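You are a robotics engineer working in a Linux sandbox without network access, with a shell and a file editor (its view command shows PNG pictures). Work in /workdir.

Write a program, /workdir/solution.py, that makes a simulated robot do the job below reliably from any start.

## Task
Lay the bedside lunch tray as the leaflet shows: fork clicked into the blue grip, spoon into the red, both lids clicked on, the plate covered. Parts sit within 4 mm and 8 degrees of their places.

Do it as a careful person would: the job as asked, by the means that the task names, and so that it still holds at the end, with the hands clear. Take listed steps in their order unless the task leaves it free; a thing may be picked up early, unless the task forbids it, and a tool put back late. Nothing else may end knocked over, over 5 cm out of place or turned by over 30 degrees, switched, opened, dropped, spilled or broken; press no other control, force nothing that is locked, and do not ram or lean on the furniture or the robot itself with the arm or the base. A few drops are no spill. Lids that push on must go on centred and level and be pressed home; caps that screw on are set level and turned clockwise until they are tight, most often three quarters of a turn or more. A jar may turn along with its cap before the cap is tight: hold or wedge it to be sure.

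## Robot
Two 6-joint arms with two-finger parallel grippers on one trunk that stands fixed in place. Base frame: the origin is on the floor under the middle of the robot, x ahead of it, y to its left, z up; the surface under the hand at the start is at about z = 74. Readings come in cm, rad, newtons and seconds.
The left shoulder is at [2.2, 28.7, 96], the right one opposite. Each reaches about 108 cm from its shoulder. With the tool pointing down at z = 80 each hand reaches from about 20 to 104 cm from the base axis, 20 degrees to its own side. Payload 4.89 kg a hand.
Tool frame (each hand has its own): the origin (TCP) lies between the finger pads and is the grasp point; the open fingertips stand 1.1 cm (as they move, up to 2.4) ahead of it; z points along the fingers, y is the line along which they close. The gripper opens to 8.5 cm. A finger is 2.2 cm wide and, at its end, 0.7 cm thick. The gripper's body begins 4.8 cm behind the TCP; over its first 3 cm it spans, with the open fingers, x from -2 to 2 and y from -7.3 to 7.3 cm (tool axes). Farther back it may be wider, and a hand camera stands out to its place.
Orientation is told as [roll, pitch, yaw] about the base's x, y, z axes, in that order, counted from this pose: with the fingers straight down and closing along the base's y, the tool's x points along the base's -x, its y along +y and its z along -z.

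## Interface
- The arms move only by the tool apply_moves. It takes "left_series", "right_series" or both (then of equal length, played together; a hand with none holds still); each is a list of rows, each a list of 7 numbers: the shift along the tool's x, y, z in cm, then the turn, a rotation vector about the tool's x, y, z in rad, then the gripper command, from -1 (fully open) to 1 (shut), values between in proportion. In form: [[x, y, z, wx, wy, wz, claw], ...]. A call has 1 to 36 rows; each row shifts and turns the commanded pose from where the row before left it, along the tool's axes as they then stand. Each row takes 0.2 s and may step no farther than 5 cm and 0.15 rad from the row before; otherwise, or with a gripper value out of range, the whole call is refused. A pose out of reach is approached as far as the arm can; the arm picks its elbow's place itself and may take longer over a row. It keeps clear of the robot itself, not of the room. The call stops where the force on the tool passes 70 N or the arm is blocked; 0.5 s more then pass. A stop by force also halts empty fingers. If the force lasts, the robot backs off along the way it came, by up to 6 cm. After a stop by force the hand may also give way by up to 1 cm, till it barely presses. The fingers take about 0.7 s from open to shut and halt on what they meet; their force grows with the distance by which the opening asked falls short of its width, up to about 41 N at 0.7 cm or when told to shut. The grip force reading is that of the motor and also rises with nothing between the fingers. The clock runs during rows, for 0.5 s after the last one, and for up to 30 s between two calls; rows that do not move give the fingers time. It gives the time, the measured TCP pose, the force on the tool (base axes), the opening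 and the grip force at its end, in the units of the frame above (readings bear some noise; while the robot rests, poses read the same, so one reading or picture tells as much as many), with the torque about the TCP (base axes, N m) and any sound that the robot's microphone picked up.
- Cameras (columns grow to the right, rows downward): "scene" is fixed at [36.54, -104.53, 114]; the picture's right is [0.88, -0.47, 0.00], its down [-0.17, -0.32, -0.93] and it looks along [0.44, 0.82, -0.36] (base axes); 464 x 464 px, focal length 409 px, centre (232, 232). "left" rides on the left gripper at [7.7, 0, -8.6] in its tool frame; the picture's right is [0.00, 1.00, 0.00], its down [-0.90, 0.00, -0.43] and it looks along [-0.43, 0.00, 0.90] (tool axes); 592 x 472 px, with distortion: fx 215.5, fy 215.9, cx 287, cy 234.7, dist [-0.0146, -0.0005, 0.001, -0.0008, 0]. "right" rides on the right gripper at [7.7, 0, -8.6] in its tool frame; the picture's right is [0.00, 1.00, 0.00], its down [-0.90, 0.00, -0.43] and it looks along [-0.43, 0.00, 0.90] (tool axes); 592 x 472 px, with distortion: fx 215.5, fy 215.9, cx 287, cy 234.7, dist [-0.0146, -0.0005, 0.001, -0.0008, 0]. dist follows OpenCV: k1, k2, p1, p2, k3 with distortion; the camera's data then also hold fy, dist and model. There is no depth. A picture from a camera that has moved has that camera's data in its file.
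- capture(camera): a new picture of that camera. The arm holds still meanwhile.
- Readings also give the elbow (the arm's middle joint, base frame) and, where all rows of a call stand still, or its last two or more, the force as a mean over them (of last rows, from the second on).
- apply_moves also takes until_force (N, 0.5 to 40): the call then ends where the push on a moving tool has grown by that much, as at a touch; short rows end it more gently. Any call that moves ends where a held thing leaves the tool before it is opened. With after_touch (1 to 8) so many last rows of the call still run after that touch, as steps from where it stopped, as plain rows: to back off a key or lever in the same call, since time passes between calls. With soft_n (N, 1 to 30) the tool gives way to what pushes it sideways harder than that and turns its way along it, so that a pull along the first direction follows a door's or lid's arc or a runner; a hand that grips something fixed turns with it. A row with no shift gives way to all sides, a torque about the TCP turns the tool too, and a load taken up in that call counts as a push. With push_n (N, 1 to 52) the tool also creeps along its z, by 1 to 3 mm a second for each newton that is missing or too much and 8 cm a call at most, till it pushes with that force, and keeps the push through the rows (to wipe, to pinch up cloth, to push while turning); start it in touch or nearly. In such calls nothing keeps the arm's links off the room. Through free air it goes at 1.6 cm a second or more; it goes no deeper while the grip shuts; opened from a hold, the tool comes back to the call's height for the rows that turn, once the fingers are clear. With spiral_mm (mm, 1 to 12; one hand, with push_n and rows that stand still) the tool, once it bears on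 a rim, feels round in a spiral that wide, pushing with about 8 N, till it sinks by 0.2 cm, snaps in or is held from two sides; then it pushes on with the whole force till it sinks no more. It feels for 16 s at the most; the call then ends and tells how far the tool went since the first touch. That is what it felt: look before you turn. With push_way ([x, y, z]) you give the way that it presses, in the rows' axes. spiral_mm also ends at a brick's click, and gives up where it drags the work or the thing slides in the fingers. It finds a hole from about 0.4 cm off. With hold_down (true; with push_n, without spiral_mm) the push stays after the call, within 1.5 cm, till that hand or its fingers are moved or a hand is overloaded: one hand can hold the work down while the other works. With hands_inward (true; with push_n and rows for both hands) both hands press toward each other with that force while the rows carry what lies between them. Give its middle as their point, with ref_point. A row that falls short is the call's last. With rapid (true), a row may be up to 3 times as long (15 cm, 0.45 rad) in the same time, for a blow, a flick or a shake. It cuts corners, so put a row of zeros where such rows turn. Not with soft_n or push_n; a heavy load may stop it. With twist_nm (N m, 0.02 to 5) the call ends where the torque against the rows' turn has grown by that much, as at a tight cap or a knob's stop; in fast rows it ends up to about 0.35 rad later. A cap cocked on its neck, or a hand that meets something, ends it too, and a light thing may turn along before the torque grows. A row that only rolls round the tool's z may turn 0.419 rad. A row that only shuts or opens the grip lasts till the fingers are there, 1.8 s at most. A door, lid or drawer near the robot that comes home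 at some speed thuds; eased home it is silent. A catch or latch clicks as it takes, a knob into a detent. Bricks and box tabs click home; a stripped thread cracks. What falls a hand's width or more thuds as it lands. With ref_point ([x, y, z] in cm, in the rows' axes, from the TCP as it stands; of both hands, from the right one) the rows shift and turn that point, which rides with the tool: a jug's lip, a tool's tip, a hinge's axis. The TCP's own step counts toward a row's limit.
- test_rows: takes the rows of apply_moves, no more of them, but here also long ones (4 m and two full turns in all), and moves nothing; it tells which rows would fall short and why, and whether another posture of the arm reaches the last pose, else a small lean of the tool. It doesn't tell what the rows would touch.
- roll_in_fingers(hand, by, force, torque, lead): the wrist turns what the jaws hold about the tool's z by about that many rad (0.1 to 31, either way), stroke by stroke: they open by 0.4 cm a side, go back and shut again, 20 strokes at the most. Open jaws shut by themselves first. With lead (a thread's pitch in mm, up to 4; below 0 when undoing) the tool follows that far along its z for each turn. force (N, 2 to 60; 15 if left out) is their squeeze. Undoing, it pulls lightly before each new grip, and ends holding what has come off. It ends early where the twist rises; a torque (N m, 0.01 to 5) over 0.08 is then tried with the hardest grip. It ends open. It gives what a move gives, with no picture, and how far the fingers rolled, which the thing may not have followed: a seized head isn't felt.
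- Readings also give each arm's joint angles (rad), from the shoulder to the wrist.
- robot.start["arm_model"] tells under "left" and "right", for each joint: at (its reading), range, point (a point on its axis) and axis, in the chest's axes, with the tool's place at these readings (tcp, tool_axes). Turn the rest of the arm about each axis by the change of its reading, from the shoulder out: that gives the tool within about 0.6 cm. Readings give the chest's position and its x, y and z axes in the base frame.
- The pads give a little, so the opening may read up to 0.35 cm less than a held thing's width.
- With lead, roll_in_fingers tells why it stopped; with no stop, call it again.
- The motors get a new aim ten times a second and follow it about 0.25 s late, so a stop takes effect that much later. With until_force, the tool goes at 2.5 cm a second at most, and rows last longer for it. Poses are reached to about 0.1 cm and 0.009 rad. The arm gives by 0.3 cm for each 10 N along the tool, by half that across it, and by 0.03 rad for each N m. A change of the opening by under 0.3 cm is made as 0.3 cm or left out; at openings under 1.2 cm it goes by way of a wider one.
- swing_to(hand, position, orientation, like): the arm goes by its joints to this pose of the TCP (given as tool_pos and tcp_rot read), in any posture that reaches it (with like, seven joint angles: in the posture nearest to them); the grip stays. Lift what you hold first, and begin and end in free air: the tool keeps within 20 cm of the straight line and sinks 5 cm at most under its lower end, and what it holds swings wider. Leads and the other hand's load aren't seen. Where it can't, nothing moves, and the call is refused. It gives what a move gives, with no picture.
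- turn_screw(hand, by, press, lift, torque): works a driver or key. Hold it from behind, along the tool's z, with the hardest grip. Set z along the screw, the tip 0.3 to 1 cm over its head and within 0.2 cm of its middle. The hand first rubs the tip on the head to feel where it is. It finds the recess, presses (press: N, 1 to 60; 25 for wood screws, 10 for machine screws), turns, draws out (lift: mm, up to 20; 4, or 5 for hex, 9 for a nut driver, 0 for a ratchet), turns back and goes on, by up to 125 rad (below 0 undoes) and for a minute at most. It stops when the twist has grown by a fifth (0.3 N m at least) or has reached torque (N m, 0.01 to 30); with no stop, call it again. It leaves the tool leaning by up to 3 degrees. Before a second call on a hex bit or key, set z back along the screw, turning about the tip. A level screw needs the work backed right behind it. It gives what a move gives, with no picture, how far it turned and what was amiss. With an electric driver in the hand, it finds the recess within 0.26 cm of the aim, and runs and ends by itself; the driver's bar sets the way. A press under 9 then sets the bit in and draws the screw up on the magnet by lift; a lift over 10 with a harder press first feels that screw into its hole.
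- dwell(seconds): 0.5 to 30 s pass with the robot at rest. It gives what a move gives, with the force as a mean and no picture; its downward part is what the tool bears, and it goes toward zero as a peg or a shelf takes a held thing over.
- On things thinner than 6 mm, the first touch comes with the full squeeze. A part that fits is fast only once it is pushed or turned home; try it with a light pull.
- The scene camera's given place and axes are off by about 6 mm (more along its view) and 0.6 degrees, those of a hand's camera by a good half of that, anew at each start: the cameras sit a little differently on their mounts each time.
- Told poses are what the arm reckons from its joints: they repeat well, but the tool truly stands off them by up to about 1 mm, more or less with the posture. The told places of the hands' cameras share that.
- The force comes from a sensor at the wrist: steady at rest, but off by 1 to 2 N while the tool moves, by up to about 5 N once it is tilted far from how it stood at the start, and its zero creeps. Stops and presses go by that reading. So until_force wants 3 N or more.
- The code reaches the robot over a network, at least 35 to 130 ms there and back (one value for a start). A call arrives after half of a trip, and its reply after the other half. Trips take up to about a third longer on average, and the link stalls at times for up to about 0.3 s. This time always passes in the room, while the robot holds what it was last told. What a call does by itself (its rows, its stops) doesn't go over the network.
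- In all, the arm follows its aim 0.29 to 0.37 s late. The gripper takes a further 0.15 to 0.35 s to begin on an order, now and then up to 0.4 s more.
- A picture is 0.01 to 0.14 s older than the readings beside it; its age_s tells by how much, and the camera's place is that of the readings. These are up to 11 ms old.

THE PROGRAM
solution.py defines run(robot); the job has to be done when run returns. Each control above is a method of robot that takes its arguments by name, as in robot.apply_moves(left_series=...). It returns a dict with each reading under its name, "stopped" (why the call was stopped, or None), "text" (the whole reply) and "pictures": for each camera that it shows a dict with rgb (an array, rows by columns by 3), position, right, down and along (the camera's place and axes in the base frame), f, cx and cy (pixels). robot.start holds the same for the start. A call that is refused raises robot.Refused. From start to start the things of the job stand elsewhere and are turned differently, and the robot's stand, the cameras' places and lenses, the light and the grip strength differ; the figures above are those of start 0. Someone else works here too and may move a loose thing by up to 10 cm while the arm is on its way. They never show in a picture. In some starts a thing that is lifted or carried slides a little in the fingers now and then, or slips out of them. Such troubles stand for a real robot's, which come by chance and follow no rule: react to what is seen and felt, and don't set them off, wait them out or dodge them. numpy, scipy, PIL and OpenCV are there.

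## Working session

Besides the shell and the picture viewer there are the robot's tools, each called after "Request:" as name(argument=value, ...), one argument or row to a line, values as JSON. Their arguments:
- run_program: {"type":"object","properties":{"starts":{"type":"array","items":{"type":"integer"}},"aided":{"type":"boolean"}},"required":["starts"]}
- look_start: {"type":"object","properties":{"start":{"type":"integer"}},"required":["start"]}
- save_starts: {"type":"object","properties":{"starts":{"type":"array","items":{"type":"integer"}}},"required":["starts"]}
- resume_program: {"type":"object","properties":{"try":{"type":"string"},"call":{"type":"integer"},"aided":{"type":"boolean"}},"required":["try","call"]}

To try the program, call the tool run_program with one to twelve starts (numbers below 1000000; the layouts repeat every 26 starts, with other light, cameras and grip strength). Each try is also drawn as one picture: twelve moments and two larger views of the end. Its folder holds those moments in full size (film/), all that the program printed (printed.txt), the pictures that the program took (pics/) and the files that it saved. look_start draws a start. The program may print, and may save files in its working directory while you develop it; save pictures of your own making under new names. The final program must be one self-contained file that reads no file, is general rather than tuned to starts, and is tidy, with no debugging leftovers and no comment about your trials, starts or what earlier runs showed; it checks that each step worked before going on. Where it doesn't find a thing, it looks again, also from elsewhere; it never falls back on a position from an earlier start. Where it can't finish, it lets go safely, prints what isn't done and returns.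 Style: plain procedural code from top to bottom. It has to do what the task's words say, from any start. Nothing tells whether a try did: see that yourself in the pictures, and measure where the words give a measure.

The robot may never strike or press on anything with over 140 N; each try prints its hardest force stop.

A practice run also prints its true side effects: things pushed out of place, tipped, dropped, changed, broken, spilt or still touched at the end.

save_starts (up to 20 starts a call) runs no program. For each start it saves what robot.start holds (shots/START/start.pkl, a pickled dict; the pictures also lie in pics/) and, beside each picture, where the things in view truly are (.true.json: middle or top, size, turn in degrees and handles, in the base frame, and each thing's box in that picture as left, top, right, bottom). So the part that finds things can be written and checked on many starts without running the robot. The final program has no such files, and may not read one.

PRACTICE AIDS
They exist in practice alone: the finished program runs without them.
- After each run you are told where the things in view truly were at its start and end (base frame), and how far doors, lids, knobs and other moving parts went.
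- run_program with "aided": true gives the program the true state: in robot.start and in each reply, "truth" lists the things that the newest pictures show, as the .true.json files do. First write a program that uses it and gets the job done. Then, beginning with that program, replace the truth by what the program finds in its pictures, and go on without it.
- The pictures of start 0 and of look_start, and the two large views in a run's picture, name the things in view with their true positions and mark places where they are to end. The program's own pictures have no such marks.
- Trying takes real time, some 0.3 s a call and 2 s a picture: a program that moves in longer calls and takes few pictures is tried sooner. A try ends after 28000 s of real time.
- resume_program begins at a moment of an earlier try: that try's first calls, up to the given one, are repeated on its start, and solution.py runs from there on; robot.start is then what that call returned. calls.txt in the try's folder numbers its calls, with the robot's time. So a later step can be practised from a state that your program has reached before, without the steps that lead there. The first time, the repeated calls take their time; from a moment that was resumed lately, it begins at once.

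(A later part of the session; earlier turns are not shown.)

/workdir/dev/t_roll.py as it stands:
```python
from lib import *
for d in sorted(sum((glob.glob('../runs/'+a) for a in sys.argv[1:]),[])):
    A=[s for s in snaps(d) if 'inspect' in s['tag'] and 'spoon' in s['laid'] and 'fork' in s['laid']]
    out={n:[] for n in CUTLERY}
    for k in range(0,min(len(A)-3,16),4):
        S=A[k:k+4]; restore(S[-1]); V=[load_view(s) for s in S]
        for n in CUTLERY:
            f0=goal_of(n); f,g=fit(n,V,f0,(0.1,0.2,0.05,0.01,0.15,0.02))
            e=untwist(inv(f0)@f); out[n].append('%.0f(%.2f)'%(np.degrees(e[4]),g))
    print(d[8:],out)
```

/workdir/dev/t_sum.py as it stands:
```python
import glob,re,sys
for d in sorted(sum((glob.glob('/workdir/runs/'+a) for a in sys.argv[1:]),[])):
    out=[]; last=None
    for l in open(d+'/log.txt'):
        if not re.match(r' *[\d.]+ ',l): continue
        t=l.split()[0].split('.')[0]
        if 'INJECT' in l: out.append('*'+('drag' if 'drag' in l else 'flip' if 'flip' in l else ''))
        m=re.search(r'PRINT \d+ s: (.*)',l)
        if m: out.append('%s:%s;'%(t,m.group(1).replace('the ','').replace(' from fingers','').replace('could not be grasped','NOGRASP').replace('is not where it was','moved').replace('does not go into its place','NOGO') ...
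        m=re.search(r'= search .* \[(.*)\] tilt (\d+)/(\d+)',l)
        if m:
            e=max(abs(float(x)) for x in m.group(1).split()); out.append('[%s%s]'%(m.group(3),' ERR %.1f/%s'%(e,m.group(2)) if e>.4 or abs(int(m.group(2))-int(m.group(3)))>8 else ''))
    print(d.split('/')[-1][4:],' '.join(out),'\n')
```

Request:
run_program(
  starts=[148,149,150,151,152,153,154,155],
  aided=true,
)

```text
start 148: the program ran to its end; ended at 1018 s after 520 calls; force stops 0; side effects: none; picture: runs/027_start148/film.png
truly, at the start (base frame, cm): bedside tray middle [69.5, 0.2, 75.5], turned -91.0 degrees; lipped plate middle [62.3, 31.7, 75.6], turned -82.0 degrees; pea soup bowl middle [90.6, -27.9, 76.3], turned -175.0 degrees; two-handled holder middle [76.0, -30.1, 76.5], turned 99.0 degrees; peach dessert pot middle [91.1, -3.0, 76.2], turned 172.0 degrees; tablet cup middle [89.1, -13.8, 75.5], turned 15.0 degrees; plate cover middle [87.9, 39.9, 76.8], turned 145.0 degrees; feeding beaker middle [72.8, -47.5, 78.6], turned -139.0 degrees; diet card middle [88.7, 7.7, 77.3], turned -87.0 degrees; weighted grip middle [61.5, 47.6, 79.0], turned -145.0 degrees; weighted grip middle [55.3, 55.1, 79.0], turned -61.0 degrees; short fork middle [55.2, -37.9, 75.8], turned -20.0 degrees; short spoon middle [60.0, -39.4, 75.5], turned -20.0 degrees; soup bowl lid middle [87.2, -44.7, 75.5], turned -156.0 degrees; spout lid middle [65.2, -27.0, 75.7], turned -2.0 degrees; cutlery rest middle [57.8, -38.1, 74.7], turned -110.0 degrees
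truly, at the end (base frame, cm): bedside tray middle [69.5, 0.2, 75.5], turned -91.0 degrees; lipped plate middle [65.7, 10.8, 76.3], turned -90.0 degrees; pea soup bowl middle [61.1, -14.2, 77.1], turned -176.0 degrees; two-handled holder middle [76.9, -12.5, 77.2], turned 89.0 degrees; peach dessert pot middle [79.2, -1.3, 76.9], turned 172.0 degrees; tablet cup middle [79.4, 6.1, 76.2], turned 33.0 degrees; plate cover middle [65.7, 10.9, 79.9], turned 143.0 degrees; feeding beaker middle [76.9, -12.6, 79.7], turned -140.0 degrees; diet card middle [79.8, 14.5, 77.2], turned -91.0 degrees; weighted grip middle [61.4, -1.4, 76.6], turned 88.0 degrees; weighted grip middle [61.3, -6.3, 76.6], turned -92.0 degrees; short fork middle [68.3, -1.6, 76.7], turned 89.0 degrees; short spoon middle [67.9, -6.4, 76.5], turned 88.0 degrees; soup bowl lid middle [61.1, -14.2, 80.2], turned -158.0 degrees; spout lid middle [76.9, -12.6, 85.0], turned -93.0 degrees; cutlery rest middle [57.8, -38.1, 74.7], turned -110.0 degrees
1 problems; the tray is laid cpu 142

start 149: the program ran to its end; ended at 1024 s after 556 calls; force stops 0; side effects: none; picture: runs/027_start149/film.png
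truly, at the start (base frame, cm): bedside tray middle [69.4, 6.5, 75.5], turned -89.0 degrees; lipped plate middle [61.3, 38.4, 75.6], turned -92.0 degrees; pea soup bowl middle [82.9, -23.5, 76.3], turned 169.0 degrees; two-handled holder middle [72.8, -26.3, 76.5], turned -87.0 degrees; peach dessert pot middle [92.8, -20.2, 76.2], turned 102.0 degrees; tablet cup middle [63.7, -19.0, 75.5], turned 98.0 degrees; plate cover middle [80.9, 46.5, 76.8], turned 3.0 degrees; feeding beaker middle [75.8, -44.3, 78.6], turned 36.0 degrees; diet card middle [89.2, 18.1, 77.3], turned -112.0 degrees; weighted grip middle [57.4, 53.7, 79.0], turned 128.0 degrees; weighted grip middle [80.4, 33.4, 79.0], turned -175.0 degrees; short fork middle [59.1, -38.2, 75.8], turned -15.0 degrees; short spoon middle [64.0, -39.3, 75.5], turned -15.0 degrees; soup bowl lid middle [93.2, -37.2, 75.5], turned -2.0 degrees; spout lid middle [55.6, -22.8, 75.7], turned 4.0 degrees; cutlery rest middle [61.7, -38.2, 74.7], turned -105.0 degrees
truly, at the end (base frame, cm): bedside tray middle [69.4, 6.6, 75.5], turned -90.0 degrees; lipped plate middle [65.4, 17.0, 76.3], turned -89.0 degrees; pea soup bowl middle [61.6, -8.2, 77.1], turned 171.0 degrees; two-handled holder middle [77.3, -6.0, 77.2], turned -89.0 degrees; peach dessert pot middle [79.2, 5.3, 76.9], turned 103.0 degrees; tablet cup middle [79.1, 12.8, 76.2], turned 99.0 degrees; plate cover middle [65.3, 16.8, 79.9], turned 4.0 degrees; feeding beaker middle [77.3, -6.0, 79.7], turned 37.0 degrees; diet card middle [79.3, 21.1, 77.2], turned -89.0 degrees; weighted grip middle [61.3, 4.8, 76.6], turned 90.0 degrees; weighted grip middle [61.5, 0.0, 76.6], turned 91.0 degrees; short fork middle [68.2, 4.8, 76.8], turned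 90.0 degrees; short spoon middle [68.1, 0.0, 76.5], turned 90.0 degrees; soup bowl lid middle [61.6, -8.2, 80.2], turned -3.0 degrees; spout lid middle [77.3, -6.0, 85.0], turned -90.0 degrees; cutlery rest middle [61.7, -38.2, 74.7], turned -105.0 degrees
1 problems; the tray is laid cpu 138

start 150: the program ran to its end; ended at 888 s after 493 calls; force stops 0; side effects: none; picture: runs/027_start150/film.png
truly, at the start (base frame, cm): bedside tray middle [74.1, 4.7, 75.5], turned -90.0 degrees; lipped plate middle [67.1, 37.9, 75.6], turned 125.0 degrees; pea soup bowl middle [88.0, -29.2, 76.3], turned -107.0 degrees; two-handled holder middle [76.8, -28.0, 76.5], turned -85.0 degrees; peach dessert pot middle [99.8, -37.0, 76.2], turned -10.0 degrees; tablet cup middle [100.6, -25.5, 75.5], turned 174.0 degrees; plate cover middle [95.4, 37.1, 76.8], turned 177.0 degrees; feeding beaker middle [76.3, -41.2, 78.6], turned 165.0 degrees; diet card middle [93.2, 9.7, 77.3], turned -88.0 degrees; weighted grip middle [65.3, 54.2, 79.0], turned 110.0 degrees; weighted grip middle [92.2, 24.0, 79.0], turned -9.0 degrees; short fork middle [61.9, -28.2, 75.8], turned -30.0 degrees; short spoon middle [66.3, -30.5, 75.5], turned -30.0 degrees; soup bowl lid middle [97.4, -49.6, 75.5], turned -142.0 degrees; spout lid middle [94.1, -15.8, 75.7], turned -67.0 degrees
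truly, at the end (base frame, cm): bedside tray middle [74.1, 4.7, 75.5], turned -90.0 degrees; lipped plate middle [70.1, 15.3, 76.3], turned -90.0 degrees; pea soup bowl middle [66.1, -9.9, 77.1], turned -107.0 degrees; two-handled holder middle [82.0, -7.9, 77.2], turned -90.0 degrees; peach dessert pot middle [84.0, 3.5, 76.9], turned -9.0 degrees; tablet cup middle [83.9, 10.9, 76.2], turned -131.0 degrees; plate cover middle [70.1, 15.2, 79.9], turned 178.0 degrees; feeding beaker middle [82.0, -8.0, 79.7], turned 163.0 degrees; diet card middle [84.1, 19.1, 77.2], turned -90.0 degrees; weighted grip middle [66.0, 2.9, 76.6], turned 90.0 degrees; weighted grip middle [66.0, -1.9, 76.6], turned -90.0 degrees; short fork middle [72.9, 3.0, 76.8], turned 90.0 degrees; short spoon middle [72.6, -2.0, 76.5], turned 90.0 degrees; soup bowl lid middle [66.1, -9.9, 80.2], turned -141.0 degrees; spout lid middle [82.0, -8.0, 85.0], turned -90.0 degrees; cutlery rest middle [64.4, -28.8, 74.7], turned -120.0 degrees
0 problems; the tray is laid cpu 125

start 151: the program ran to its end; ended at 846 s after 474 calls; force stops 0; side effects: none; picture: runs/027_start151/film.png
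truly, at the start (base frame, cm): bedside tray middle [74.5, -10.0, 75.5], turned -90.0 degrees; lipped plate middle [65.5, 23.1, 75.6], turned -87.0 degrees; pea soup bowl middle [103.1, -32.0, 76.3], turned 180.0 degrees; two-handled holder middle [79.5, -38.0, 76.5], turned 24.0 degrees; peach dessert pot middle [93.1, -22.3, 76.2], turned -87.0 degrees; tablet cup middle [93.9, -9.5, 75.5], turned 48.0 degrees; plate cover middle [85.8, 23.8, 76.8], turned -88.0 degrees; feeding beaker middle [97.4, -61.3, 78.6], turned -110.0 degrees; diet card middle [95.2, 1.2, 77.3], turned -82.0 degrees; weighted grip middle [80.5, 40.2, 79.0], turned 55.0 degrees; weighted grip middle [64.0, 38.2, 79.0], turned -112.0 degrees; short fork middle [60.6, -50.5, 75.8], turned -10.0 degrees; short spoon middle [65.5, -51.0, 75.5], turned -10.0 degrees; soup bowl lid middle [77.8, -53.0, 75.5], turned -5.0 degrees; spout lid middle [62.9, -37.8, 75.7], turned -166.0 degrees; cutlery rest middle [63.1, -50.2, 74.7], turned -100.0 degrees
truly, at the end (base frame, cm): bedside tray middle [74.5, -10.0, 75.5], turned -90.0 degrees; lipped plate middle [70.5, 0.5, 76.3], turned -89.0 degrees; pea soup bowl middle [66.6, -24.6, 77.1], turned -180.0 degrees; two-handled holder middle [82.3, -22.5, 77.2], turned 90.0 degrees; peach dessert pot middle [84.4, -11.2, 76.9], turned -83.0 degrees; tablet cup middle [84.3, -3.7, 76.2], turned 78.0 degrees; plate cover middle [70.5, 0.4, 79.9], turned -89.0 degrees; feeding beaker middle [82.2, -22.6, 79.7], turned -112.0 degrees; diet card middle [84.5, 4.5, 77.2], turned -90.0 degrees; weighted grip middle [66.4, -11.7, 76.6], turned 90.0 degrees; weighted grip middle [66.4, -16.6, 76.6], turned -90.0 degrees; short fork middle [73.3, -11.7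, 76.8], turned 90.0 degrees; short spoon middle [73.0, -16.6, 76.5], turned 90.0 degrees; soup bowl lid middle [66.6, -24.6, 80.2], turned -6.0 degrees; spout lid middle [82.2, -22.6, 85.0], turned -89.0 degrees; cutlery rest middle [63.2, -50.2, 74.7], turned -100.0 degrees
0 problems; the tray is laid cpu 127

start 152: the program ran to its end; ended at 1000 s after 514 calls; force stops 0; side effects: none; picture: runs/027_start152/film.png
truly, at the start (base frame, cm): bedside tray middle [70.6, 5.4, 75.5], turned -90.0 degrees; lipped plate middle [62.1, 38.8, 75.6], turned -95.0 degrees; pea soup bowl middle [89.1, -23.3, 76.3], turned -86.0 degrees; two-handled holder middle [77.8, -24.9, 76.5], turned -88.0 degrees; peach dessert pot middle [78.2, -39.0, 76.2], turned 19.0 degrees; tablet cup middle [91.0, 7.0, 75.5], turned -53.0 degrees; plate cover middle [90.1, 39.8, 76.8], turned -161.0 degrees; feeding beaker middle [52.2, -41.2, 78.6], turned -178.0 degrees; diet card middle [92.0, 22.4, 77.3], turned -85.0 degrees; weighted grip middle [75.3, 32.2, 79.0], turned 37.0 degrees; weighted grip middle [70.6, 53.1, 79.0], turned 116.0 degrees; short fork middle [63.9, -39.7, 75.8], turned 1.0 degrees; short spoon middle [68.9, -39.3, 75.5], turned 1.0 degrees; soup bowl lid middle [95.4, -37.2, 75.5], turned 10.0 degrees; spout lid middle [68.4, -20.1, 75.7], turned 2.0 degrees; cutlery rest middle [66.4, -38.9, 74.7], turned -89.0 degrees
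truly, at the end (base frame, cm): bedside tray middle [70.6, 5.4, 75.5], turned -90.0 degrees; lipped plate middle [66.7, 15.8, 76.3], turned -91.0 degrees; pea soup bowl middle [62.6, -9.2, 77.1], turned -86.0 degrees; two-handled holder middle [78.4, -7.2, 77.2], turned -90.0 degrees; peach dessert pot middle [80.4, 4.0, 76.9], turned 20.0 degrees; tablet cup middle [80.5, 11.5, 76.2], turned -73.0 degrees; plate cover middle [66.6, 15.8, 79.9], turned -160.0 degrees; feeding beaker middle [78.5, -7.2, 79.7], turned -178.0 degrees; diet card middle [80.7, 19.8, 77.2], turned -90.0 degrees; weighted grip middle [62.5, 3.5, 76.6], turned 90.0 degrees; weighted grip middle [62.5, -1.3, 76.6], turned 90.0 degrees; short fork middle [69.4, 3.5, 76.7], turned 90.0 degrees; short spoon middle [69.1, -1.3, 76.5], turned 90.0 degrees; soup bowl lid middle [62.6, -9.2, 80.2], turned 11.0 degrees; spout lid middle [78.5, -7.2, 85.0], turned -91.0 degrees; cutlery rest middle [66.4, -38.9, 74.7], turned -89.0 degrees
1 problems; the tray is laid cpu 137

start 153: the program ran to its end; ended at 1257 s after 657 calls; force stops 0; side effects: none; picture: runs/027_start153/film.png
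truly, at the start (base frame, cm): bedside tray middle [69.0, 6.5, 75.5], turned -86.0 degrees; lipped plate middle [62.7, 40.9, 75.6], turned -175.0 degrees; pea soup bowl middle [84.0, -22.7, 76.3], turned -92.0 degrees; two-handled holder middle [68.4, -24.5, 76.5], turned -89.0 degrees; peach dessert pot middle [91.7, 10.4, 76.2], turned -180.0 degrees; tablet cup middle [93.5, -21.8, 75.5], turned 51.0 degrees; plate cover middle [88.5, 44.2, 76.8], turned -142.0 degrees; feeding beaker middle [59.8, -20.7, 78.6], turned 12.0 degrees; diet card middle [91.6, 23.6, 77.3], turned -96.0 degrees; weighted grip middle [55.6, 53.6, 79.0], turned 126.0 degrees; weighted grip middle [70.5, 60.1, 79.0], turned 172.0 degrees; short fork middle [55.8, -36.8, 75.8], turned -7.0 degrees; short spoon middle [60.8, -37.1, 75.5], turned -7.0 degrees; soup bowl lid middle [84.5, -39.9, 75.5], turned -154.0 degrees; spout lid middle [69.4, -49.1, 75.7], turned -87.0 degrees; cutlery rest middle [58.4, -36.4, 74.7], turned -97.0 degrees
truly, at the end (base frame, cm): bedside tray middle [69.0, 6.5, 75.5], turned -86.0 degrees; lipped plate middle [64.3, 16.8, 76.3], turned -86.0 degrees; pea soup bowl middle [62.0, -8.5, 77.1], turned -89.0 degrees; two-handled holder middle [77.7, -5.5, 77.2], turned -86.0 degrees; peach dessert pot middle [78.9, 5.9, 76.9], turned -177.0 degrees; tablet cup middle [78.4, 13.3, 76.2], turned 84.0 degrees; plate cover middle [64.4, 16.7, 79.9], turned -140.0 degrees; feeding beaker middle [77.8, -5.4, 79.7], turned 16.0 degrees; diet card middle [78.1, 21.5, 77.2], turned -86.0 degrees; weighted grip middle [61.0, 4.2, 76.6], turned 93.0 degrees; weighted grip middle [61.3, -0.5, 76.6], turned 93.0 degrees; short fork middle [67.9, 4.6, 76.7],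 turned 93.0 degrees; short spoon middle [67.9, -0.1, 76.5], turned 94.0 degrees; soup bowl lid middle [62.0, -8.5, 80.2], turned -150.0 degrees; spout lid middle [77.8, -5.4, 85.0], turned -86.0 degrees; cutlery rest middle [58.4, -36.4, 74.7], turned -97.0 degrees
3 problems; the tray is laid cpu 193

start 154: the program ran to its end; ended at 990 s after 540 calls; force stops 0; side effects: none; picture: runs/027_start154/film.png
truly, at the start (base frame, cm): bedside tray middle [66.7, -5.8, 75.5], turned -89.0 degrees; lipped plate middle [62.9, 27.8, 75.6], turned -85.0 degrees; pea soup bowl middle [91.3, -22.6, 76.3], turned -108.0 degrees; two-handled holder middle [72.8, -34.5, 76.5], turned -90.0 degrees; peach dessert pot middle [92.2, -3.7, 76.2], turned 88.0 degrees; tablet cup middle [90.7, -36.4, 75.5], turned 134.0 degrees; plate cover middle [94.5, 29.1, 76.8], turned -2.0 degrees; feeding beaker middle [81.5, -40.1, 78.6], turned -2.0 degrees; diet card middle [92.2, 5.4, 77.3], turned -82.0 degrees; weighted grip middle [56.9, 43.8, 79.0], turned -86.0 degrees; weighted grip middle [78.0, 35.7, 79.0], turned 134.0 degrees; short fork middle [56.2, -48.1, 75.8], turned -19.0 degrees; short spoon middle [61.1, -49.4, 75.5], turned -19.0 degrees; soup bowl lid middle [103.2, -46.5, 75.5], turned -122.0 degrees; spout lid middle [59.0, -36.1, 75.7], turned -83.0 degrees; cutlery rest middle [58.8, -48.2, 74.7], turned -109.0 degrees
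truly, at the end (base frame, cm): bedside tray middle [66.7, -5.8, 75.5], turned -89.0 degrees; lipped plate middle [62.5, 4.7, 76.3], turned -89.0 degrees; pea soup bowl middle [58.9, -20.6, 77.1], turned -106.0 degrees; two-handled holder middle [74.8, -18.2, 77.2], turned -89.0 degrees; peach dessert pot middle [76.5, -6.9, 76.9], turned 79.0 degrees; tablet cup middle [76.4, 0.6, 76.2], turned 136.0 degrees; plate cover middle [62.6, 4.8, 79.9], turned -1.0 degrees; feeding beaker middle [74.9, -18.2, 79.7], turned -1.0 degrees; diet card middle [76.5, 8.9, 77.2], turned -89.0 degrees; weighted grip middle [58.7, -7.8, 76.6], turned -90.0 degrees; weighted grip middle [58.8, -12.5, 76.6], turned 90.0 degrees; short fork middle [65.6, -7.7, 76.8], turned 91.0 degrees; short spoon middle [65.4, -12.4, 76.5], turned 91.0 degrees; soup bowl lid middle [58.9, -20.6, 80.2], turned -121.0 degrees; spout lid middle [74.9, -18.2, 85.0], turned -91.0 degrees; cutlery rest middle [58.9, -48.2, 74.7], turned -109.0 degrees
1 problems; the tray is laid cpu 142

start 155: the program ran to its end; ended at 1182 s after 608 calls; force stops 0; side effects: none; picture: runs/027_start155/film.png
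truly, at the start (base frame, cm): bedside tray middle [69.5, -10.0, 75.5], turned -90.0 degrees; lipped plate middle [59.0, 27.7, 75.6], turned 72.0 degrees; pea soup bowl middle [84.5, -40.4, 76.3], turned 21.0 degrees; two-handled holder middle [72.5, -43.8, 76.5], turned -88.0 degrees; peach dessert pot middle [101.2, -37.4, 76.2], turned -59.0 degrees; tablet cup middle [88.7, -27.9, 75.5], turned 102.0 degrees; plate cover middle [90.1, 24.1, 76.8], turned -3.0 degrees; feeding beaker middle [96.9, -55.4, 78.6], turned -157.0 degrees; diet card middle [89.8, -2.0, 77.3], turned -88.0 degrees; weighted grip middle [76.9, 36.9, 79.0], turned 100.0 degrees; weighted grip middle [71.3, 44.4, 79.0], turned 148.0 degrees; short fork middle [56.9, -53.4, 75.8], turned 8.0 degrees; short spoon middle [61.8, -52.5, 75.5], turned 8.0 degrees; soup bowl lid middle [71.6, -60.0, 75.5], turned 76.0 degrees; spout lid middle [63.4, -39.4, 75.7], turned -83.0 degrees; cutlery rest middle [59.3, -52.4, 74.7], turned -82.0 degrees
truly, at the end (base frame, cm): bedside tray middle [69.5, -9.9, 75.5], turned -90.0 degrees; lipped plate middle [65.5, 0.6, 76.3], turned -89.0 degrees; pea soup bowl middle [61.4, -24.4, 77.1], turned 24.0 degrees; two-handled holder middle [77.3, -22.5, 77.2], turned -90.0 degrees; peach dessert pot middle [79.3, -11.2, 76.9], turned -79.0 degrees; tablet cup middle [79.3, -3.8, 76.2], turned 73.0 degrees; plate cover middle [65.4, 0.6, 79.9], turned -4.0 degrees; feeding beaker middle [77.2, -22.5, 79.7], turned -155.0 degrees; diet card middle [79.5, 4.5, 77.2], turned -90.0 degrees; weighted grip middle [61.6, -11.7, 76.6], turned 90.0 degrees; weighted grip middle [61.5, -16.4, 76.6], turned -90.0 degrees; short fork middle [68.5, -11.7, 76.8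], turned 90.0 degrees; short spoon middle [68.1, -16.4, 76.5], turned 90.0 degrees; soup bowl lid middle [61.4, -24.4, 80.2], turned 76.0 degrees; cutlery rest middle [59.3, -52.4, 74.7], turned -82.0 degrees
0 problems; the tray is laid cpu 139
```

```bash
cd /workdir/dev; python judge.py '027_*'; python t_sum.py '027_*'; python t_roll.py 2>&1 | tail -10; cat judge.py
```

```text
027_start148 plate(-0.03 0.02 0.0 y1) bowl(-0.06 -0.15 0.0) holder(0.07 -0.18 0.0) pot(0.13 -0.08 0.0) cup(0.13 -0.00 0.0) cover(-0.13 0.01 0.1) beaker(0.17 -0.18 0.0) card(0.02 0.05 0.0) fork(0.02 -0.02 0.0) spoon(0.03 -0.03 0.0 y-1) bowl lid(-0.06 -0.15 0.0) spout lid(0.17 -0.18 0.0 y-2)
027_start149 plate(0.10 0.00 0.0 y1) bowl(0.20 0.20 0.0) holder(0.10 0.10 0.0 y1) pot(0.10 -0.00 0.0) cup(0.00 -0.10 0.0) cover(0.30 -0.10 0.1) beaker(0.10 0.10 0.0) card(0.00 -0.10 0.0 y1) fork(-0.00 -0.05 0.1) spoon(0.00 0.15 0.0) bowl lid(0.20 0.20 0.0) spout lid(0.10 0.10 0.0)
027_start150 plate(-0.10 0.00 0.0) bowl(-0.00 0.00 0.0) holder(0.10 0.10 0.0) pot(0.00 0.10 0.0) cup(0.00 0.00 0.0) cover(0.00 0.00 0.1) beaker(0.20 0.10 0.0) card(0.10 0.00 0.0) fork(-0.10 -0.05 0.1) spoon(0.10 -0.05 0.0) bowl lid(-0.00 0.00 0.0) spout lid(0.20 0.10 0.0)
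027_start151 plate(0.00 0.00 0.0 y1) bowl(0.00 0.10 0.0) holder(0.00 -0.00 0.0) pot(0.00 0.10 0.0) cup(-0.10 -0.00 0.0) cover(0.10 0.00 0.1) beaker(0.10 -0.10 0.0) card(0.00 0.00 0.0) fork(-0.10 -0.05 0.1) spoon(0.00 -0.05 0.0) bowl lid(0.00 0.10 0.0) spout lid(0.10 -0.10 0.0 y1)
027_start152 plate(0.10 0.10 0.0 y-1) bowl(-0.00 0.00 0.0) holder(0.10 0.00 0.0) pot(0.20 0.00 0.0) cup(0.10 0.10 0.0) cover(0.10 0.00 0.1) beaker(0.10 0.10 0.0) card(0.10 0.10 0.0) fork(0.10 -0.05 0.0) spoon(0.10 -0.05 0.0) bowl lid(-0.00 0.00 0.0) spout lid(0.10 0.10 0.0 y-1)
027_start153 plate(-0.10 0.03 0.0) bowl(-0.12 -0.03 0.0) holder(0.08 0.04 0.0) pot(0.09 0.03 0.0) cup(0.07 0.05 0.0) cover(0.00 0.12 0.1) beaker(-0.02 0.15 0.0) card(0.17 0.12 0.0) fork(0.02 -0.08 0.0 y-1) spoon(-0.09 -0.11 0.0) bowl lid(-0.12 -0.03 0.0) spout lid(-0.02 0.15 0.0)
027_start154 plate(-0.07 -0.02 0.0) bowl(0.06 -0.06 0.0) holder(0.04 0.08 0.0) pot(0.07 -0.02 0.0) cup(-0.03 0.01 0.0) cover(-0.17 0.09 0.1) beaker(0.04 0.18 0.0) card(-0.03 0.06 0.0) fork(0.08 0.02 0.1) spoon(-0.02 0.04 0.0) bowl lid(0.06 -0.06 0.0) spout lid(0.04 0.18 0.0 y-2)
027_start155 plate(-0.00 0.00 0.0 y1) bowl(-0.10 -0.10 0.0) holder(0.10 -0.00 0.0) pot(0.10 -0.00 0.0) cup(0.10 -0.00 0.0) cover(-0.00 -0.10 0.1) beaker(0.10 -0.10 0.0) card(0.10 0.00 0.0) fork(-0.00 0.15 0.1) spoon(-0.10 0.05 0.0) bowl lid(-0.10 -0.10 0.0) spout lid(0.10 -0.10 0.0 y-1)
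start148 544:plate NOGRASP; [0] 

start149 741:holder moved; [0] 

start150  

start151  

start152 527:plate moved; [0] 

start153 560:plate fell; [5] 649:plate fell; [7] 1039:spout lid fell; [0] 

start154 616:bowl fell; [0] 

start155  

from lib import *
# end state from the last truth of each thing
Z={'plate':76.3,'bowl':77.05,'holder':77.2,'pot':76.9,'cup':76.2,'card':77.2,'cover':79.85,'beaker':79.7,'bowl lid':80.2,'spout lid':85.0,'fork':76.7,'spoon':76.5}
UV={'plate':RINGS['plate'],'cover':RINGS['plate'],'bowl':RINGS['bowl'],'bowl lid':RINGS['bowl'],'holder':RINGS['holder'],'beaker':RINGS['holder'],'spout lid':RINGS['holder'],'pot':RINGS['pot'],'cup':RINGS['cup'],'card':(-14.5,10),'fork':(1.8,-1.15),'spoon':(6.6,-1.45)}
def judge(T):
    tr=T['bedside tray']; F=pose(*tr['centre'][:2],74,tr['yaw']); out=[]
    for k,t in T.items():
        n=tw.NAMES.get(k)
        if n not in UV: continue
        u=place(inv(F),np.array([t['centre']]))[0]; e=u[:2]-UV[n][:2]; dz=t['centre'][2]-Z[n]; dy=wrap(t['yaw']-tr['yaw']+180*(n in CUTLERY),GRASPS[n]['period']) if GRASPS[n]['period']>10 else 0
        tl=t['tilt']-90*(n in CUTLERY)
        out.append('%s%s(%.2f %.2f %.1f%s%s)'%('!!' if norm(e)>.35 or abs(dz)>.15 or abs(dy)>5 or abs(tl)>4 else '',n,*e,dz,' y%d'%dy if dy else '',' t%d'%tl if tl else ''))
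    return ' '.join(out)
for d in sorted(sum((glob.glob('../runs/'+a) for a in sys.argv[1:]),[])):
    T={}
    for s in snaps(d):
        for t in s['truth'] or []: T[t['name']]=t
    print(d[8:],judge(T))
```

View /workdir/runs/027_start155/film.png

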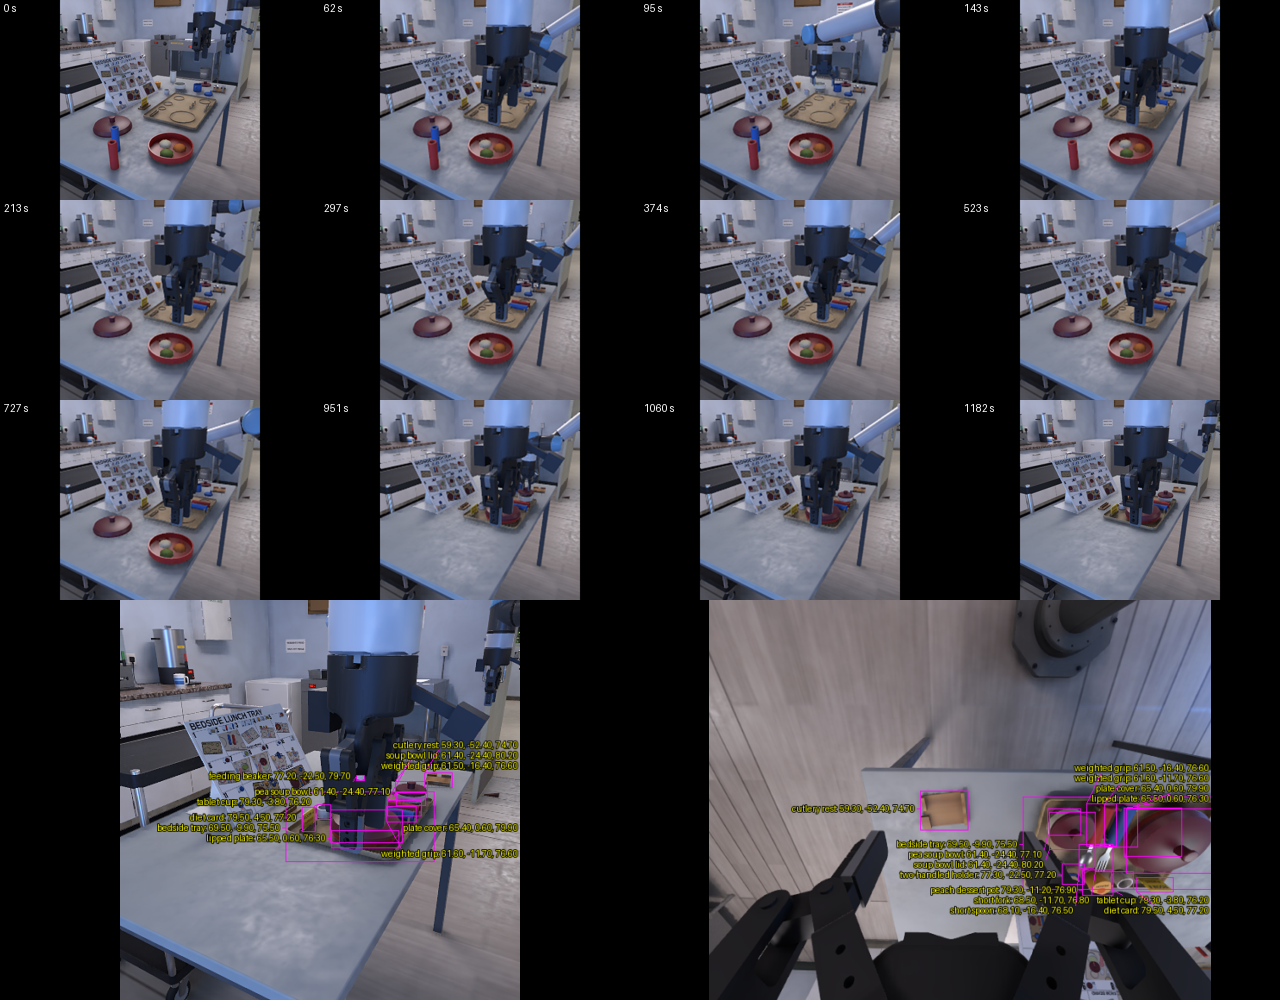

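```bash
cd /workdir; awk -v a=505 -v b=548 '{t=$1+0; if(t>=a&&t<=b)print}' runs/027_start148/log.txt | grep -vE "= (find|fit)" | cut -c1-220; echo; awk -v a=520 -v b=730 '{t=$1+0; if(t>=a&&t<=b)print}' runs/027_start153/log.txt | grep -vE "= (find|fit)|photo" | cut -c1-200
```

```text
 505.8    = take  -> (left, <79.76 14.44 74.70|-91 0 0>)  
 505.8    .248 l 4  [88.52  7.56 81.39] F [0.2 0.  0.2] w 6.0 g 17.8   
 507.4      photo 249 left recheck_load:
 507.4    = recheck_load (left) -> v249 ERR card [-0.12 -0.12 -0.03] tilt 1/0 yaw -87/-87.0 
 507.4    > put (left, <79.76 14.44 74.70|-91 0 0>, 1.20)
 507.4      .250 l 8  [79.66 14.45 81.52] F [ 0.6 -0.6  0.6] w 6.0 g 18.4   
 510.1        photo 251 left recheck_load:
 510.1      = recheck_load (left) -> v251 ERR card [-0.08 -0.06 -0.  ] tilt 0/1 yaw -91/-91.0 
 510.1      .252 l 2  [79.72 14.38 80.51] F [-0.1 -0.1  0.9] w 6.0 g 17.5   
 511.6      .253 l 12 until=3 [79.7  14.41 78.85] F [ 0.4 -0.1  0.9] w 6.0 g 17.7  the force on the tool changed by as much as w 
 514.3      .254 l 2  [79.78 14.36 78.86] F [ 0.  -0.2  0.8] w 6.8 g 0.0   
 515.9      .255 l 5  [79.48 14.33 82.56] F [ 0.4 -0.4  0.1] w 6.8 g 0.1   
 517.7      .256 l 2  [79.48 14.33 82.56] F [ 0.4 -0.5  0. ] w 7.6 g 0.1   
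 519.3      .257 l 3  [79.19 14.37 86.3 ] F [ 0.  -0.3  0.3] w 7.6 g 0.0   
 520.7    photo 258 left carry:card
 520.7    = recheck (card) -> 0.06 ERR card [ 0.   -0.07  0.  ] tilt 0/0 yaw -91/-91.0 
 520.7    = misplaced (card) -> 0.11  
 520.7  > lay (plate, 0)
 520.7    .259 l 15  [ 46.01  49.94 103.12] F [ 0.7  0.4 -0.1] w 7.6 g 0.1   
 524.9    = misplaced (plate) -> 47.17  
 524.9    > make_way (plate)
 524.9      = plan (plate) -> (left, <5.21 -6.20 3.59|-140 0 -180>, 2.40, 0.00 ..)  
 524.9    > take (plate, f)
 524.9      = plan (plate) -> (left, <5.21 -6.20 3.59|-140 0 -180>, 2.40, 0.00 ..)  
 524.9      .260 l 10  [ 66.56  21.15 101.46] F [ 0.5  0.2 -0.1] w 7.6 g 0.1   
 529.1      photo 261 left look_at:
 529.1      .262 l 2  [ 66.58  21.12 101.44] F [0.4 0.1 0.4] w 2.36 g 0.1   
 531.3      .263 l 9  [56.92 25.81 85.08] F [0.  0.4 0.5] w 2.36 g 0.0   
 534.0      photo 264 left take:plate
 534.0      = recheck (plate) -> 0.04 ERR plate [ 0.01 -0.03 -0.02] tilt 0/0 yaw -82/-82.0 
 534.0      .265 l 2  [56.84 25.64 83.57] F [0.7 0.2 0.9] w 2.36 g 0.0   
 535.6      photo 266 left take:plate
 535.6      = recheck (plate) -> 0.08 ERR plate [-0.01 -0.03 -0.02] tilt 0/0 yaw -81/-82.0 
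 535.6      .267 l 10 until=4 [56.98 25.52 77.59] F [0.7 0.1 0.8] w 2.36 g 0.0   
 539.4      .268 l 2  [56.98 25.52 77.6 ] F [0.2 0.3 0.4] w 0.0 g 25.4   
 541.2      .269 l 2  [56.98 25.52 77.6 ] F [0.2 0.  0.7] w 2.39 g 0.1   
 543.0      .270 l 5  [57.   25.53 85.04] F [0.5 0.2 0. ] w 2.39 g 0.2   
 544.8    ! take RuntimeError('the plate could not be grasped')
 544.8  ! lay RuntimeError('the plate could not be grasped')
 544.8  PRINT 545 s: the plate could not be grasped
 544.8  > lay (plate, 1)
 544.8    > search (plate)
 544.8      .271 l 2  [57.01 25.53 85.03] F [0.4 0.  0. ] w 8.51 g 0.1   
 547.0      .272 l 9  [57.51 31.72 94.94] F [ 0.  -1.  -0.3] w 8.51 g 0.1   

 521.5    = take  -> (left, <78.08 21.64 74.70|-86 0 0>)  
 521.5    .269 l 4  [91.57 23.67 81.35] F [-1.  -0.5  0. ] w 5.99 g 19.8   
 522.9    = recheck_load (left) -> v270 ERR card [ 0.01  0.02 -0.01] tilt 1/0 yaw -96/-96.0 
 522.9    > put (left, <78.08 21.64 74.70|-86 0 0>, 1.20)
 522.9      .271 l 10  [78.02 21.62 81.47] F [-0.6 -0.5  0.5] w 5.99 g 19.1   
 525.8      = recheck_load (left) -> v272 ERR card [0.06 0.08 0.01] tilt 0/1 yaw -87/-87.0 
 525.8      .273 l 2  [78.02 21.52 80.52] F [-0.5 -0.5  0.4] w 5.99 g 19.1   
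 527.0      .274 l 2  [78.03 21.53 80.43] F [-0.5 -0.5  0.5] w 5.99 g 19.5   
 528.0      .275 l 12 until=3 [78.01 21.52 78.8 ] F [-0.9 -1.1  0.6] w 5.99 g 19.2  the force on the tool changed by as much as w 
 530.7      .276 l 2  [78.01 21.52 78.8 ] F [-1.  -1.   0.7] w 6.81 g 0.0   
 532.2      .277 l 5  [77.75 21.57 82.54] F [-0.5 -0.6  0.2] w 6.81 g 0.1   
 533.8      .278 l 2  [77.75 21.57 82.54] F [-0.3 -0.4  0.1] w 7.58 g 0.1   
 535.2      .279 l 3  [77.46 21.52 86.23] F [-0.5 -0.6 -0.1] w 7.58 g 0.0   
 536.5    = recheck (card) -> 0.09 ERR card [0.14 0.08 0.  ] tilt 0/0 yaw -86/-86.0 
 536.5    = misplaced (card) -> 0.18  
 536.5  > lay (plate, 0)
 536.5    .281 l 13  [ 46.06  50.07 103.05] F [-0.5 -0.9 -0.1] w 7.58 g 0.1   
 540.0    = misplaced (plate) -> 53.93  
 540.0    > make_way (plate)
 540.0      = plan (plate) -> (left, <2.77 7.61 3.59|-20 0 180>, 2.40, 0.00 ..)  
 540.0    > take (plate, f)
 540.0      = plan (plate) -> (left, <2.77 7.61 3.59|-20 0 180>, 2.40, 0.00 ..)  
 540.0      .282 l 9  [ 66.22  28.87 101.51] F [-0.8 -0.3  0. ] w 7.58 g 0.0   
 543.7      .284 l 2  [ 66.23  28.85 101.51] F [-0.8  0.1 -0.1] w 2.37 g 0.1   
 545.8      .285 l 6  [60.61 33.15 84.98] F [-0.1 -0.3 -0.3] w 2.37 g 0.0   
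 547.9      = recheck (plate) -> 0.07 ERR plate [ 0.07  0.01 -0.02] tilt 0/0 yaw -176/-175.0 
 547.9      .287 l 2  [60.54 33.15 83.64] F [-0.5 -0.3  0.4] w 2.37 g 0.1   
 549.3      = recheck (plate) -> 0.03 ERR plate [ 0.06  0.01 -0.02] tilt 0/0 yaw -176/-175.0 
 549.3      .289 l 11 until=4 [60.39 33.17 77.62] F [-0.4 -0.5  0.1] w 2.37 g 0.1   
 552.8      .290 l 2  [60.52 33.14 77.54] F [-0.9 -0.3  0.3] w 2.37 g 0.2   
 553.8      .291 l 2  [60.48 33.16 77.64] F [-0.4 -0.4 -0.2] w 2.37 g 0.1   
 554.9      .292 l 2  [60.48 33.15 77.63] F [-0.9 -0.4  0.3] w 0.41 g 26.0   
 556.3    = take  -> (left, <64.38 16.72 74.70|-86 0 0>)  
 556.3    .293 l 4  [60.44 33.11 80.07] F [-0.4 -0.6 -4.3] w 0.41 g 25.7   
 557.8    = recheck_load (left) -> v294 ERR plate [ 0.05  0.05 -0.03] tilt 1/1 yaw -176/-175.0 
 557.8    > put (left, <64.38 16.72 74.70|-86 0 0>, 0.50)
 557.8      .295 l 15  [66.59 23.28 81.72] F [-0.9 -0.5 -0.1] w 0.0 g 24.0  the held thing left the tool; the commanded p 
 560.2    ! put RuntimeError('the plate fell from the fingers')
 560.2  ! lay RuntimeError('the plate fell from the fingers')
 560.2  PRINT 560 s: the plate fell from the fingers
 560.2  > lay (plate, 1)
 560.2    > search (plate)
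 560.2      .296 l 2  [66.6  23.26 81.67] F [-0.4 -0.5 -0.2] w 8.47 g 0.1   
 562.2      .297 l 8  [57.69 30.25 95.01] F [-0.4 -1.1  0.8] w 8.47 g 0.0   
 564.5      .299 l 12  [61.26 34.72 94.93] F [-0.5 -0.8  0.6] w 8.47 g 0.0   
 567.6      .301 l 23  [61.2  25.67 94.93] F [-0.5  0.1 -0.3] w 8.47 g 0.0   
 573.0      .303 l 15  [73.93 30.25 91.84] F [-0.6 -0.6 -0.5] w 8.47 g 0.0   
 576.8      .305 l 9  [62.58 33.84 88.35] F [-0.2 -1.   0.9] w 8.47 g 0.1   
 582.6      .307 l 13  [62.89 34.06 88.3 ] F [-0.2 -1.4  0.4] w 8.47 g 0.0   
 586.0      .309 l 23  [62.82 33.51 88.38] F [-0.8 -0.2 -0.1] w 8.47 g 0.1   
 591.4      .311 l 15  [72.09 33.84 84.16] F [-0.3 -0.7 -0.5] w 8.47 g 0.0   
 595.2    = search  -> None ERR plate [0.03 0.01 0.01] tilt 5/5 yaw -144/-144.0 6s
 595.2    > inspect ()
 595.2      .313 l 10  [65.02  6.49 92.18] F [-0.1 -0.3  0.8] w 8.47 g 0.2   
 600.1      .315 l 12  [67.98 10.53 92.12] F [-0.1 -1.   0.2] w 8.47 g 0.0   
 603.4      .317 l 23  [67.99  2.5  92.1 ] F [-0.9 -0.2  0.2] w 8.47 g 0.0   
 608.8      .319 l 33  [71.08  8.16 92.4 ] F [-0.2 -0.9 -0.7] w 8.47 g 0.0   
 616.2      = misplaced (pot) -> 0.11  
 616.2      = misplaced (cup) -> 0.12  
 616.2      = misplaced (card) -> 0.26  
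 616.2    = inspect  -> None ERR tray [ 0.09  0.02 -0.05] tilt 0/0 yaw -86/-86.0 
 616.2    .321 l 22  [ 46.18  49.99 103.13] F [ 0.5 -0.9 -0.2] w 8.47 g 0.1   
 622.6    = misplaced (plate) -> 38.09  
 622.6    > make_way (plate)
 622.6      = plan (plate) -> (left, <-4.05 7.01 3.59|-150 0 -180>, 2.40, 0.00 ..)  
 622.6    > take (plate, f)
 622.6      = plan (plate) -> (left, <-4.05 7.01 3.59|-150 0 -180>, 2.40, 0.00 ..)  
 622.6      .322 l 9  [ 66.39  25.21 101.67] F [-0.6 -0.4  0.3] w 8.47 g 0.1   
 626.8      .324 l 2  [ 66.34  25.26 101.67] F [-0.8 -0.2  0. ] w 2.41 g 0.1   
 628.9      .325 l 19  [70.38 31.08 85.95] F [-0.5 -0.5  0.3] w 2.41 g 0.0   
 633.4      = recheck (plate) -> 0.08 ERR plate [0.07 0.01 0.01] tilt 5/5 yaw -143/-144.0 
 633.4      .327 l 2  [70.36 31.07 84.54] F [-0.6 -0.8  0.3] w 2.41 g 0.0   
 634.9      .328 l 2  [70.34 31.02 84.4 ] F [-0.4 -0.5  0.2] w 2.41 g 0.1   
 636.0      .329 l 2  [70.39 31.03 84.43] F [-0.3 -0.4  0.3] w 2.41 g 0.0   
 637.0      = recheck (plate) -> 0.04 ERR plate [0.07 0.01 0.01] tilt 5/5 yaw -144/-144.0 
 637.0      .331 l 10 until=4 [70.29 30.74 78.47] F [-0.2 -0.7  0.3] w 2.41 g 0.0   
 640.6      .332 l 2  [70.29 30.75 78.47] F [-0.4 -0.4  0.3] w 2.41 g 0.2   
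 641.7      .333 l 2  [70.41 30.72 78.38] F [-0.3 -0.3  0.2] w 2.41 g 0.0   
 642.7      .334 l 2  [70.38 30.65 78.5 ] F [ 0.1 -0.2 -0.1] w 2.41 g 0.1   
 643.8      .335 l 2  [70.38 30.64 78.49] F [-0.2 -0.5 -0.1] w 0.48 g 26.3   
 645.2    = take  -> (left, <64.40 16.74 74.70|-86 0 0>)  
 645.2    .336 l 4  [70.36 30.67 81.03] F [-0.7 -0.4 -3.6] w 0.48 g 26.8   
 646.7    = recheck_load (left) -> v337 ERR plate [0.05 0.   0.01] tilt 6/6 yaw -145/-145.0 
 646.7    > put (left, <64.40 16.74 74.70|-86 0 0>, 0.50)
 646.7      .338 l 11  [71.15 21.28 80.88] F [-1.1 -1.5  3.6] w 0.0 g 23.2  the held thing left the tool; the commanded p 
 649.9    ! put RuntimeError('the plate fell from the fingers')
 649.9  ! lay RuntimeError('the plate fell from the fingers')
 649.9  PRINT 650 s: the plate fell from the fingers
 649.9  > lay (plate, 2)
 649.9    > search (plate)
 649.9      .339 l 2  [71.18 21.31 80.75] F [-0.3 -0.4  0.2] w 8.51 g 0.1   
 651.9      .340 l 11  [59.74 16.93 94.97] F [-0.2 -0.3  0.6] w 8.51 g 0.1   
 654.9      .342 l 12  [63.13 21.33 94.97] F [ 0.1 -1.2  0.7] w 8.51 g 0.1   
 658.0      .344 l 23  [63.18 12.41 94.97] F [-0.5  0.4  0.2] w 8.51 g 0.1   
 663.4      .346 l 15  [75.9  16.79 91.76] F [-0.4 -0.1 -0.7] w 8.51 g 0.0   
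 667.2      .348 l 9  [65.69 21.15 89.41] F [-0.3 -0.2  0.7] w 8.51 g 0.1   
 674.5      .350 l 12  [65.94 21.55 89.31] F [ 0.1 -1.1  0.7] w 8.51 g 0.1   
 677.6      .352 l 23  [65.99 20.87 89.31] F [-0.4 -0.2  0.1] w 8.51 g 0.0   
 683.0      .354 l 15  [75.1  21.22 85.2 ] F [-0.2 -0.5 -0.4] w 8.51 g 0.1   
 687.0    = search  -> None ERR plate [ 0.04  0.09 -0.01] tilt 7/7 yaw -93/-93.0 8s
 687.0    > inspect ()
 687.0      .356 l 9  [64.98  6.46 92.07] F [-0.3 -0.2  1. ] w 8.51 g 0.2   
 692.2      .358 l 12  [67.96 10.52 92.13] F [ 0.1 -1.1  0.6] w 8.51 g 0.1   
 695.4      .360 l 23  [68.14  2.58 92.07] F [-0.4  0.   0.1] w 8.51 g 0.0   
 700.8      .362 l 33  [71.06  8.18 92.37] F [ 0.2 -0.3 -0.2] w 8.51 g 0.0   
 708.2      = misplaced (pot) -> 0.14  
 708.2      = misplaced (cup) -> 0.13  
 708.2      = misplaced (card) -> 0.32  
 708.2    = inspect  -> None ERR tray [ 0.08  0.01 -0.05] tilt 0/0 yaw -86/-86.0 
 708.2    .364 l 22  [ 45.99  49.93 103.13] F [ 0.1 -0.2 -0.2] w 8.51 g 0.1   
 714.9    = misplaced (plate) -> 10.58  
 714.9    > make_way (plate)
 714.9      = plan (plate) -> (right, <6.20 -5.21 3.59|50 0 180>, 2.40, 0.00 ..)  
 714.9    > take (plate, f)
 714.9      = plan (plate) -> (right, <6.20 -5.21 3.59|50 0 180>, 2.40, 0.00 ..)  
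 714.9      .365 r 19  [ 58.42  19.05 101.38] F [-0.2  0.4 -0.6] w 5.77 g 0.1   
 721.0      .367 r 2  [ 58.52  19.06 101.37] F [-0.2  0.3 -1.1] w 2.37 g 0.1   
 722.9      .368 r 22  [60.27 14.68 85.68] F [ 0.1 -0.1 -0.3] w 2.37 g 0.1   
 728.2      = recheck (plate) -> 0.12 ERR plate [ 0.01 -0.02 -0.01] tilt 7/7 yaw -93/-93.0 
 728.2      .370 r 2  [60.25 14.68 84.09] F [ 0.1 -0.1 -0.5] w 2.37 g 0.2   
 729.7      .371 r 2  [60.23 14.68 84.2 ] F [-0.1  0.2 -0.6] w 2.37 g 0.1   
```

```bash
cd /workdir; grep -E "^ *[0-9.]+ +> (lay|roll_grip|level|search|inspect|set_aside|drag)|rolled" runs/027_start155/log.txt | cut -c1-120
```

```text
 103.3  > lay (blue grip, 0)
 154.6  > lay (red grip, 0)
 203.4  > lay (fork, 0)
 276.6  > lay (spoon, 0)
 342.1  > inspect ()
 368.0  > level_cutlery ()
 387.0    = rolled (fork) -> 6.82  
 387.0    = rolled (spoon) -> -6.08  
 392.3    > roll_grip (fork, -6.82)
 436.6    = rolled (fork) -> 6.27  
 436.6    = rolled (spoon) -> -6.02  
 441.9    > roll_grip (fork, -6.27)
 480.6    = rolled (fork) -> 6.47  
 480.6    = rolled (spoon) -> -6.19  
 485.7    > roll_grip (fork, -6.47)
 527.1    = rolled (fork) -> 5.05  
 527.1    = rolled (spoon) -> -6.38  
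 532.3    > roll_grip (spoon, 6.38)
 574.5    = rolled (fork) -> 5.86  
 574.5    = rolled (spoon) -> 4.43  
 579.9    > roll_grip (fork, -5.86)
 621.5    = rolled (fork) -> 0.62  
 621.5    = rolled (spoon) -> 4.42  
 627.0    > roll_grip (spoon, -4.42)
 669.4    = rolled (fork) -> 0.85  
 669.4    = rolled (spoon) -> -2.09  
 669.4  > lay (pot, 0)
 711.7  > lay (cup, 0)
 752.5  > lay (card, 0)
 791.7  > lay (plate, 0)
 837.7  > lay (cover, 0)
 885.6  > lay (bowl, 0)
 922.9  > lay (bowl lid, 0)
 979.5  > lay (holder, 0)
1022.1  > lay (beaker, 0)
1066.1  > inspect ()
1086.4  > lay (spout lid, 0)
1154.8  > inspect ()
```

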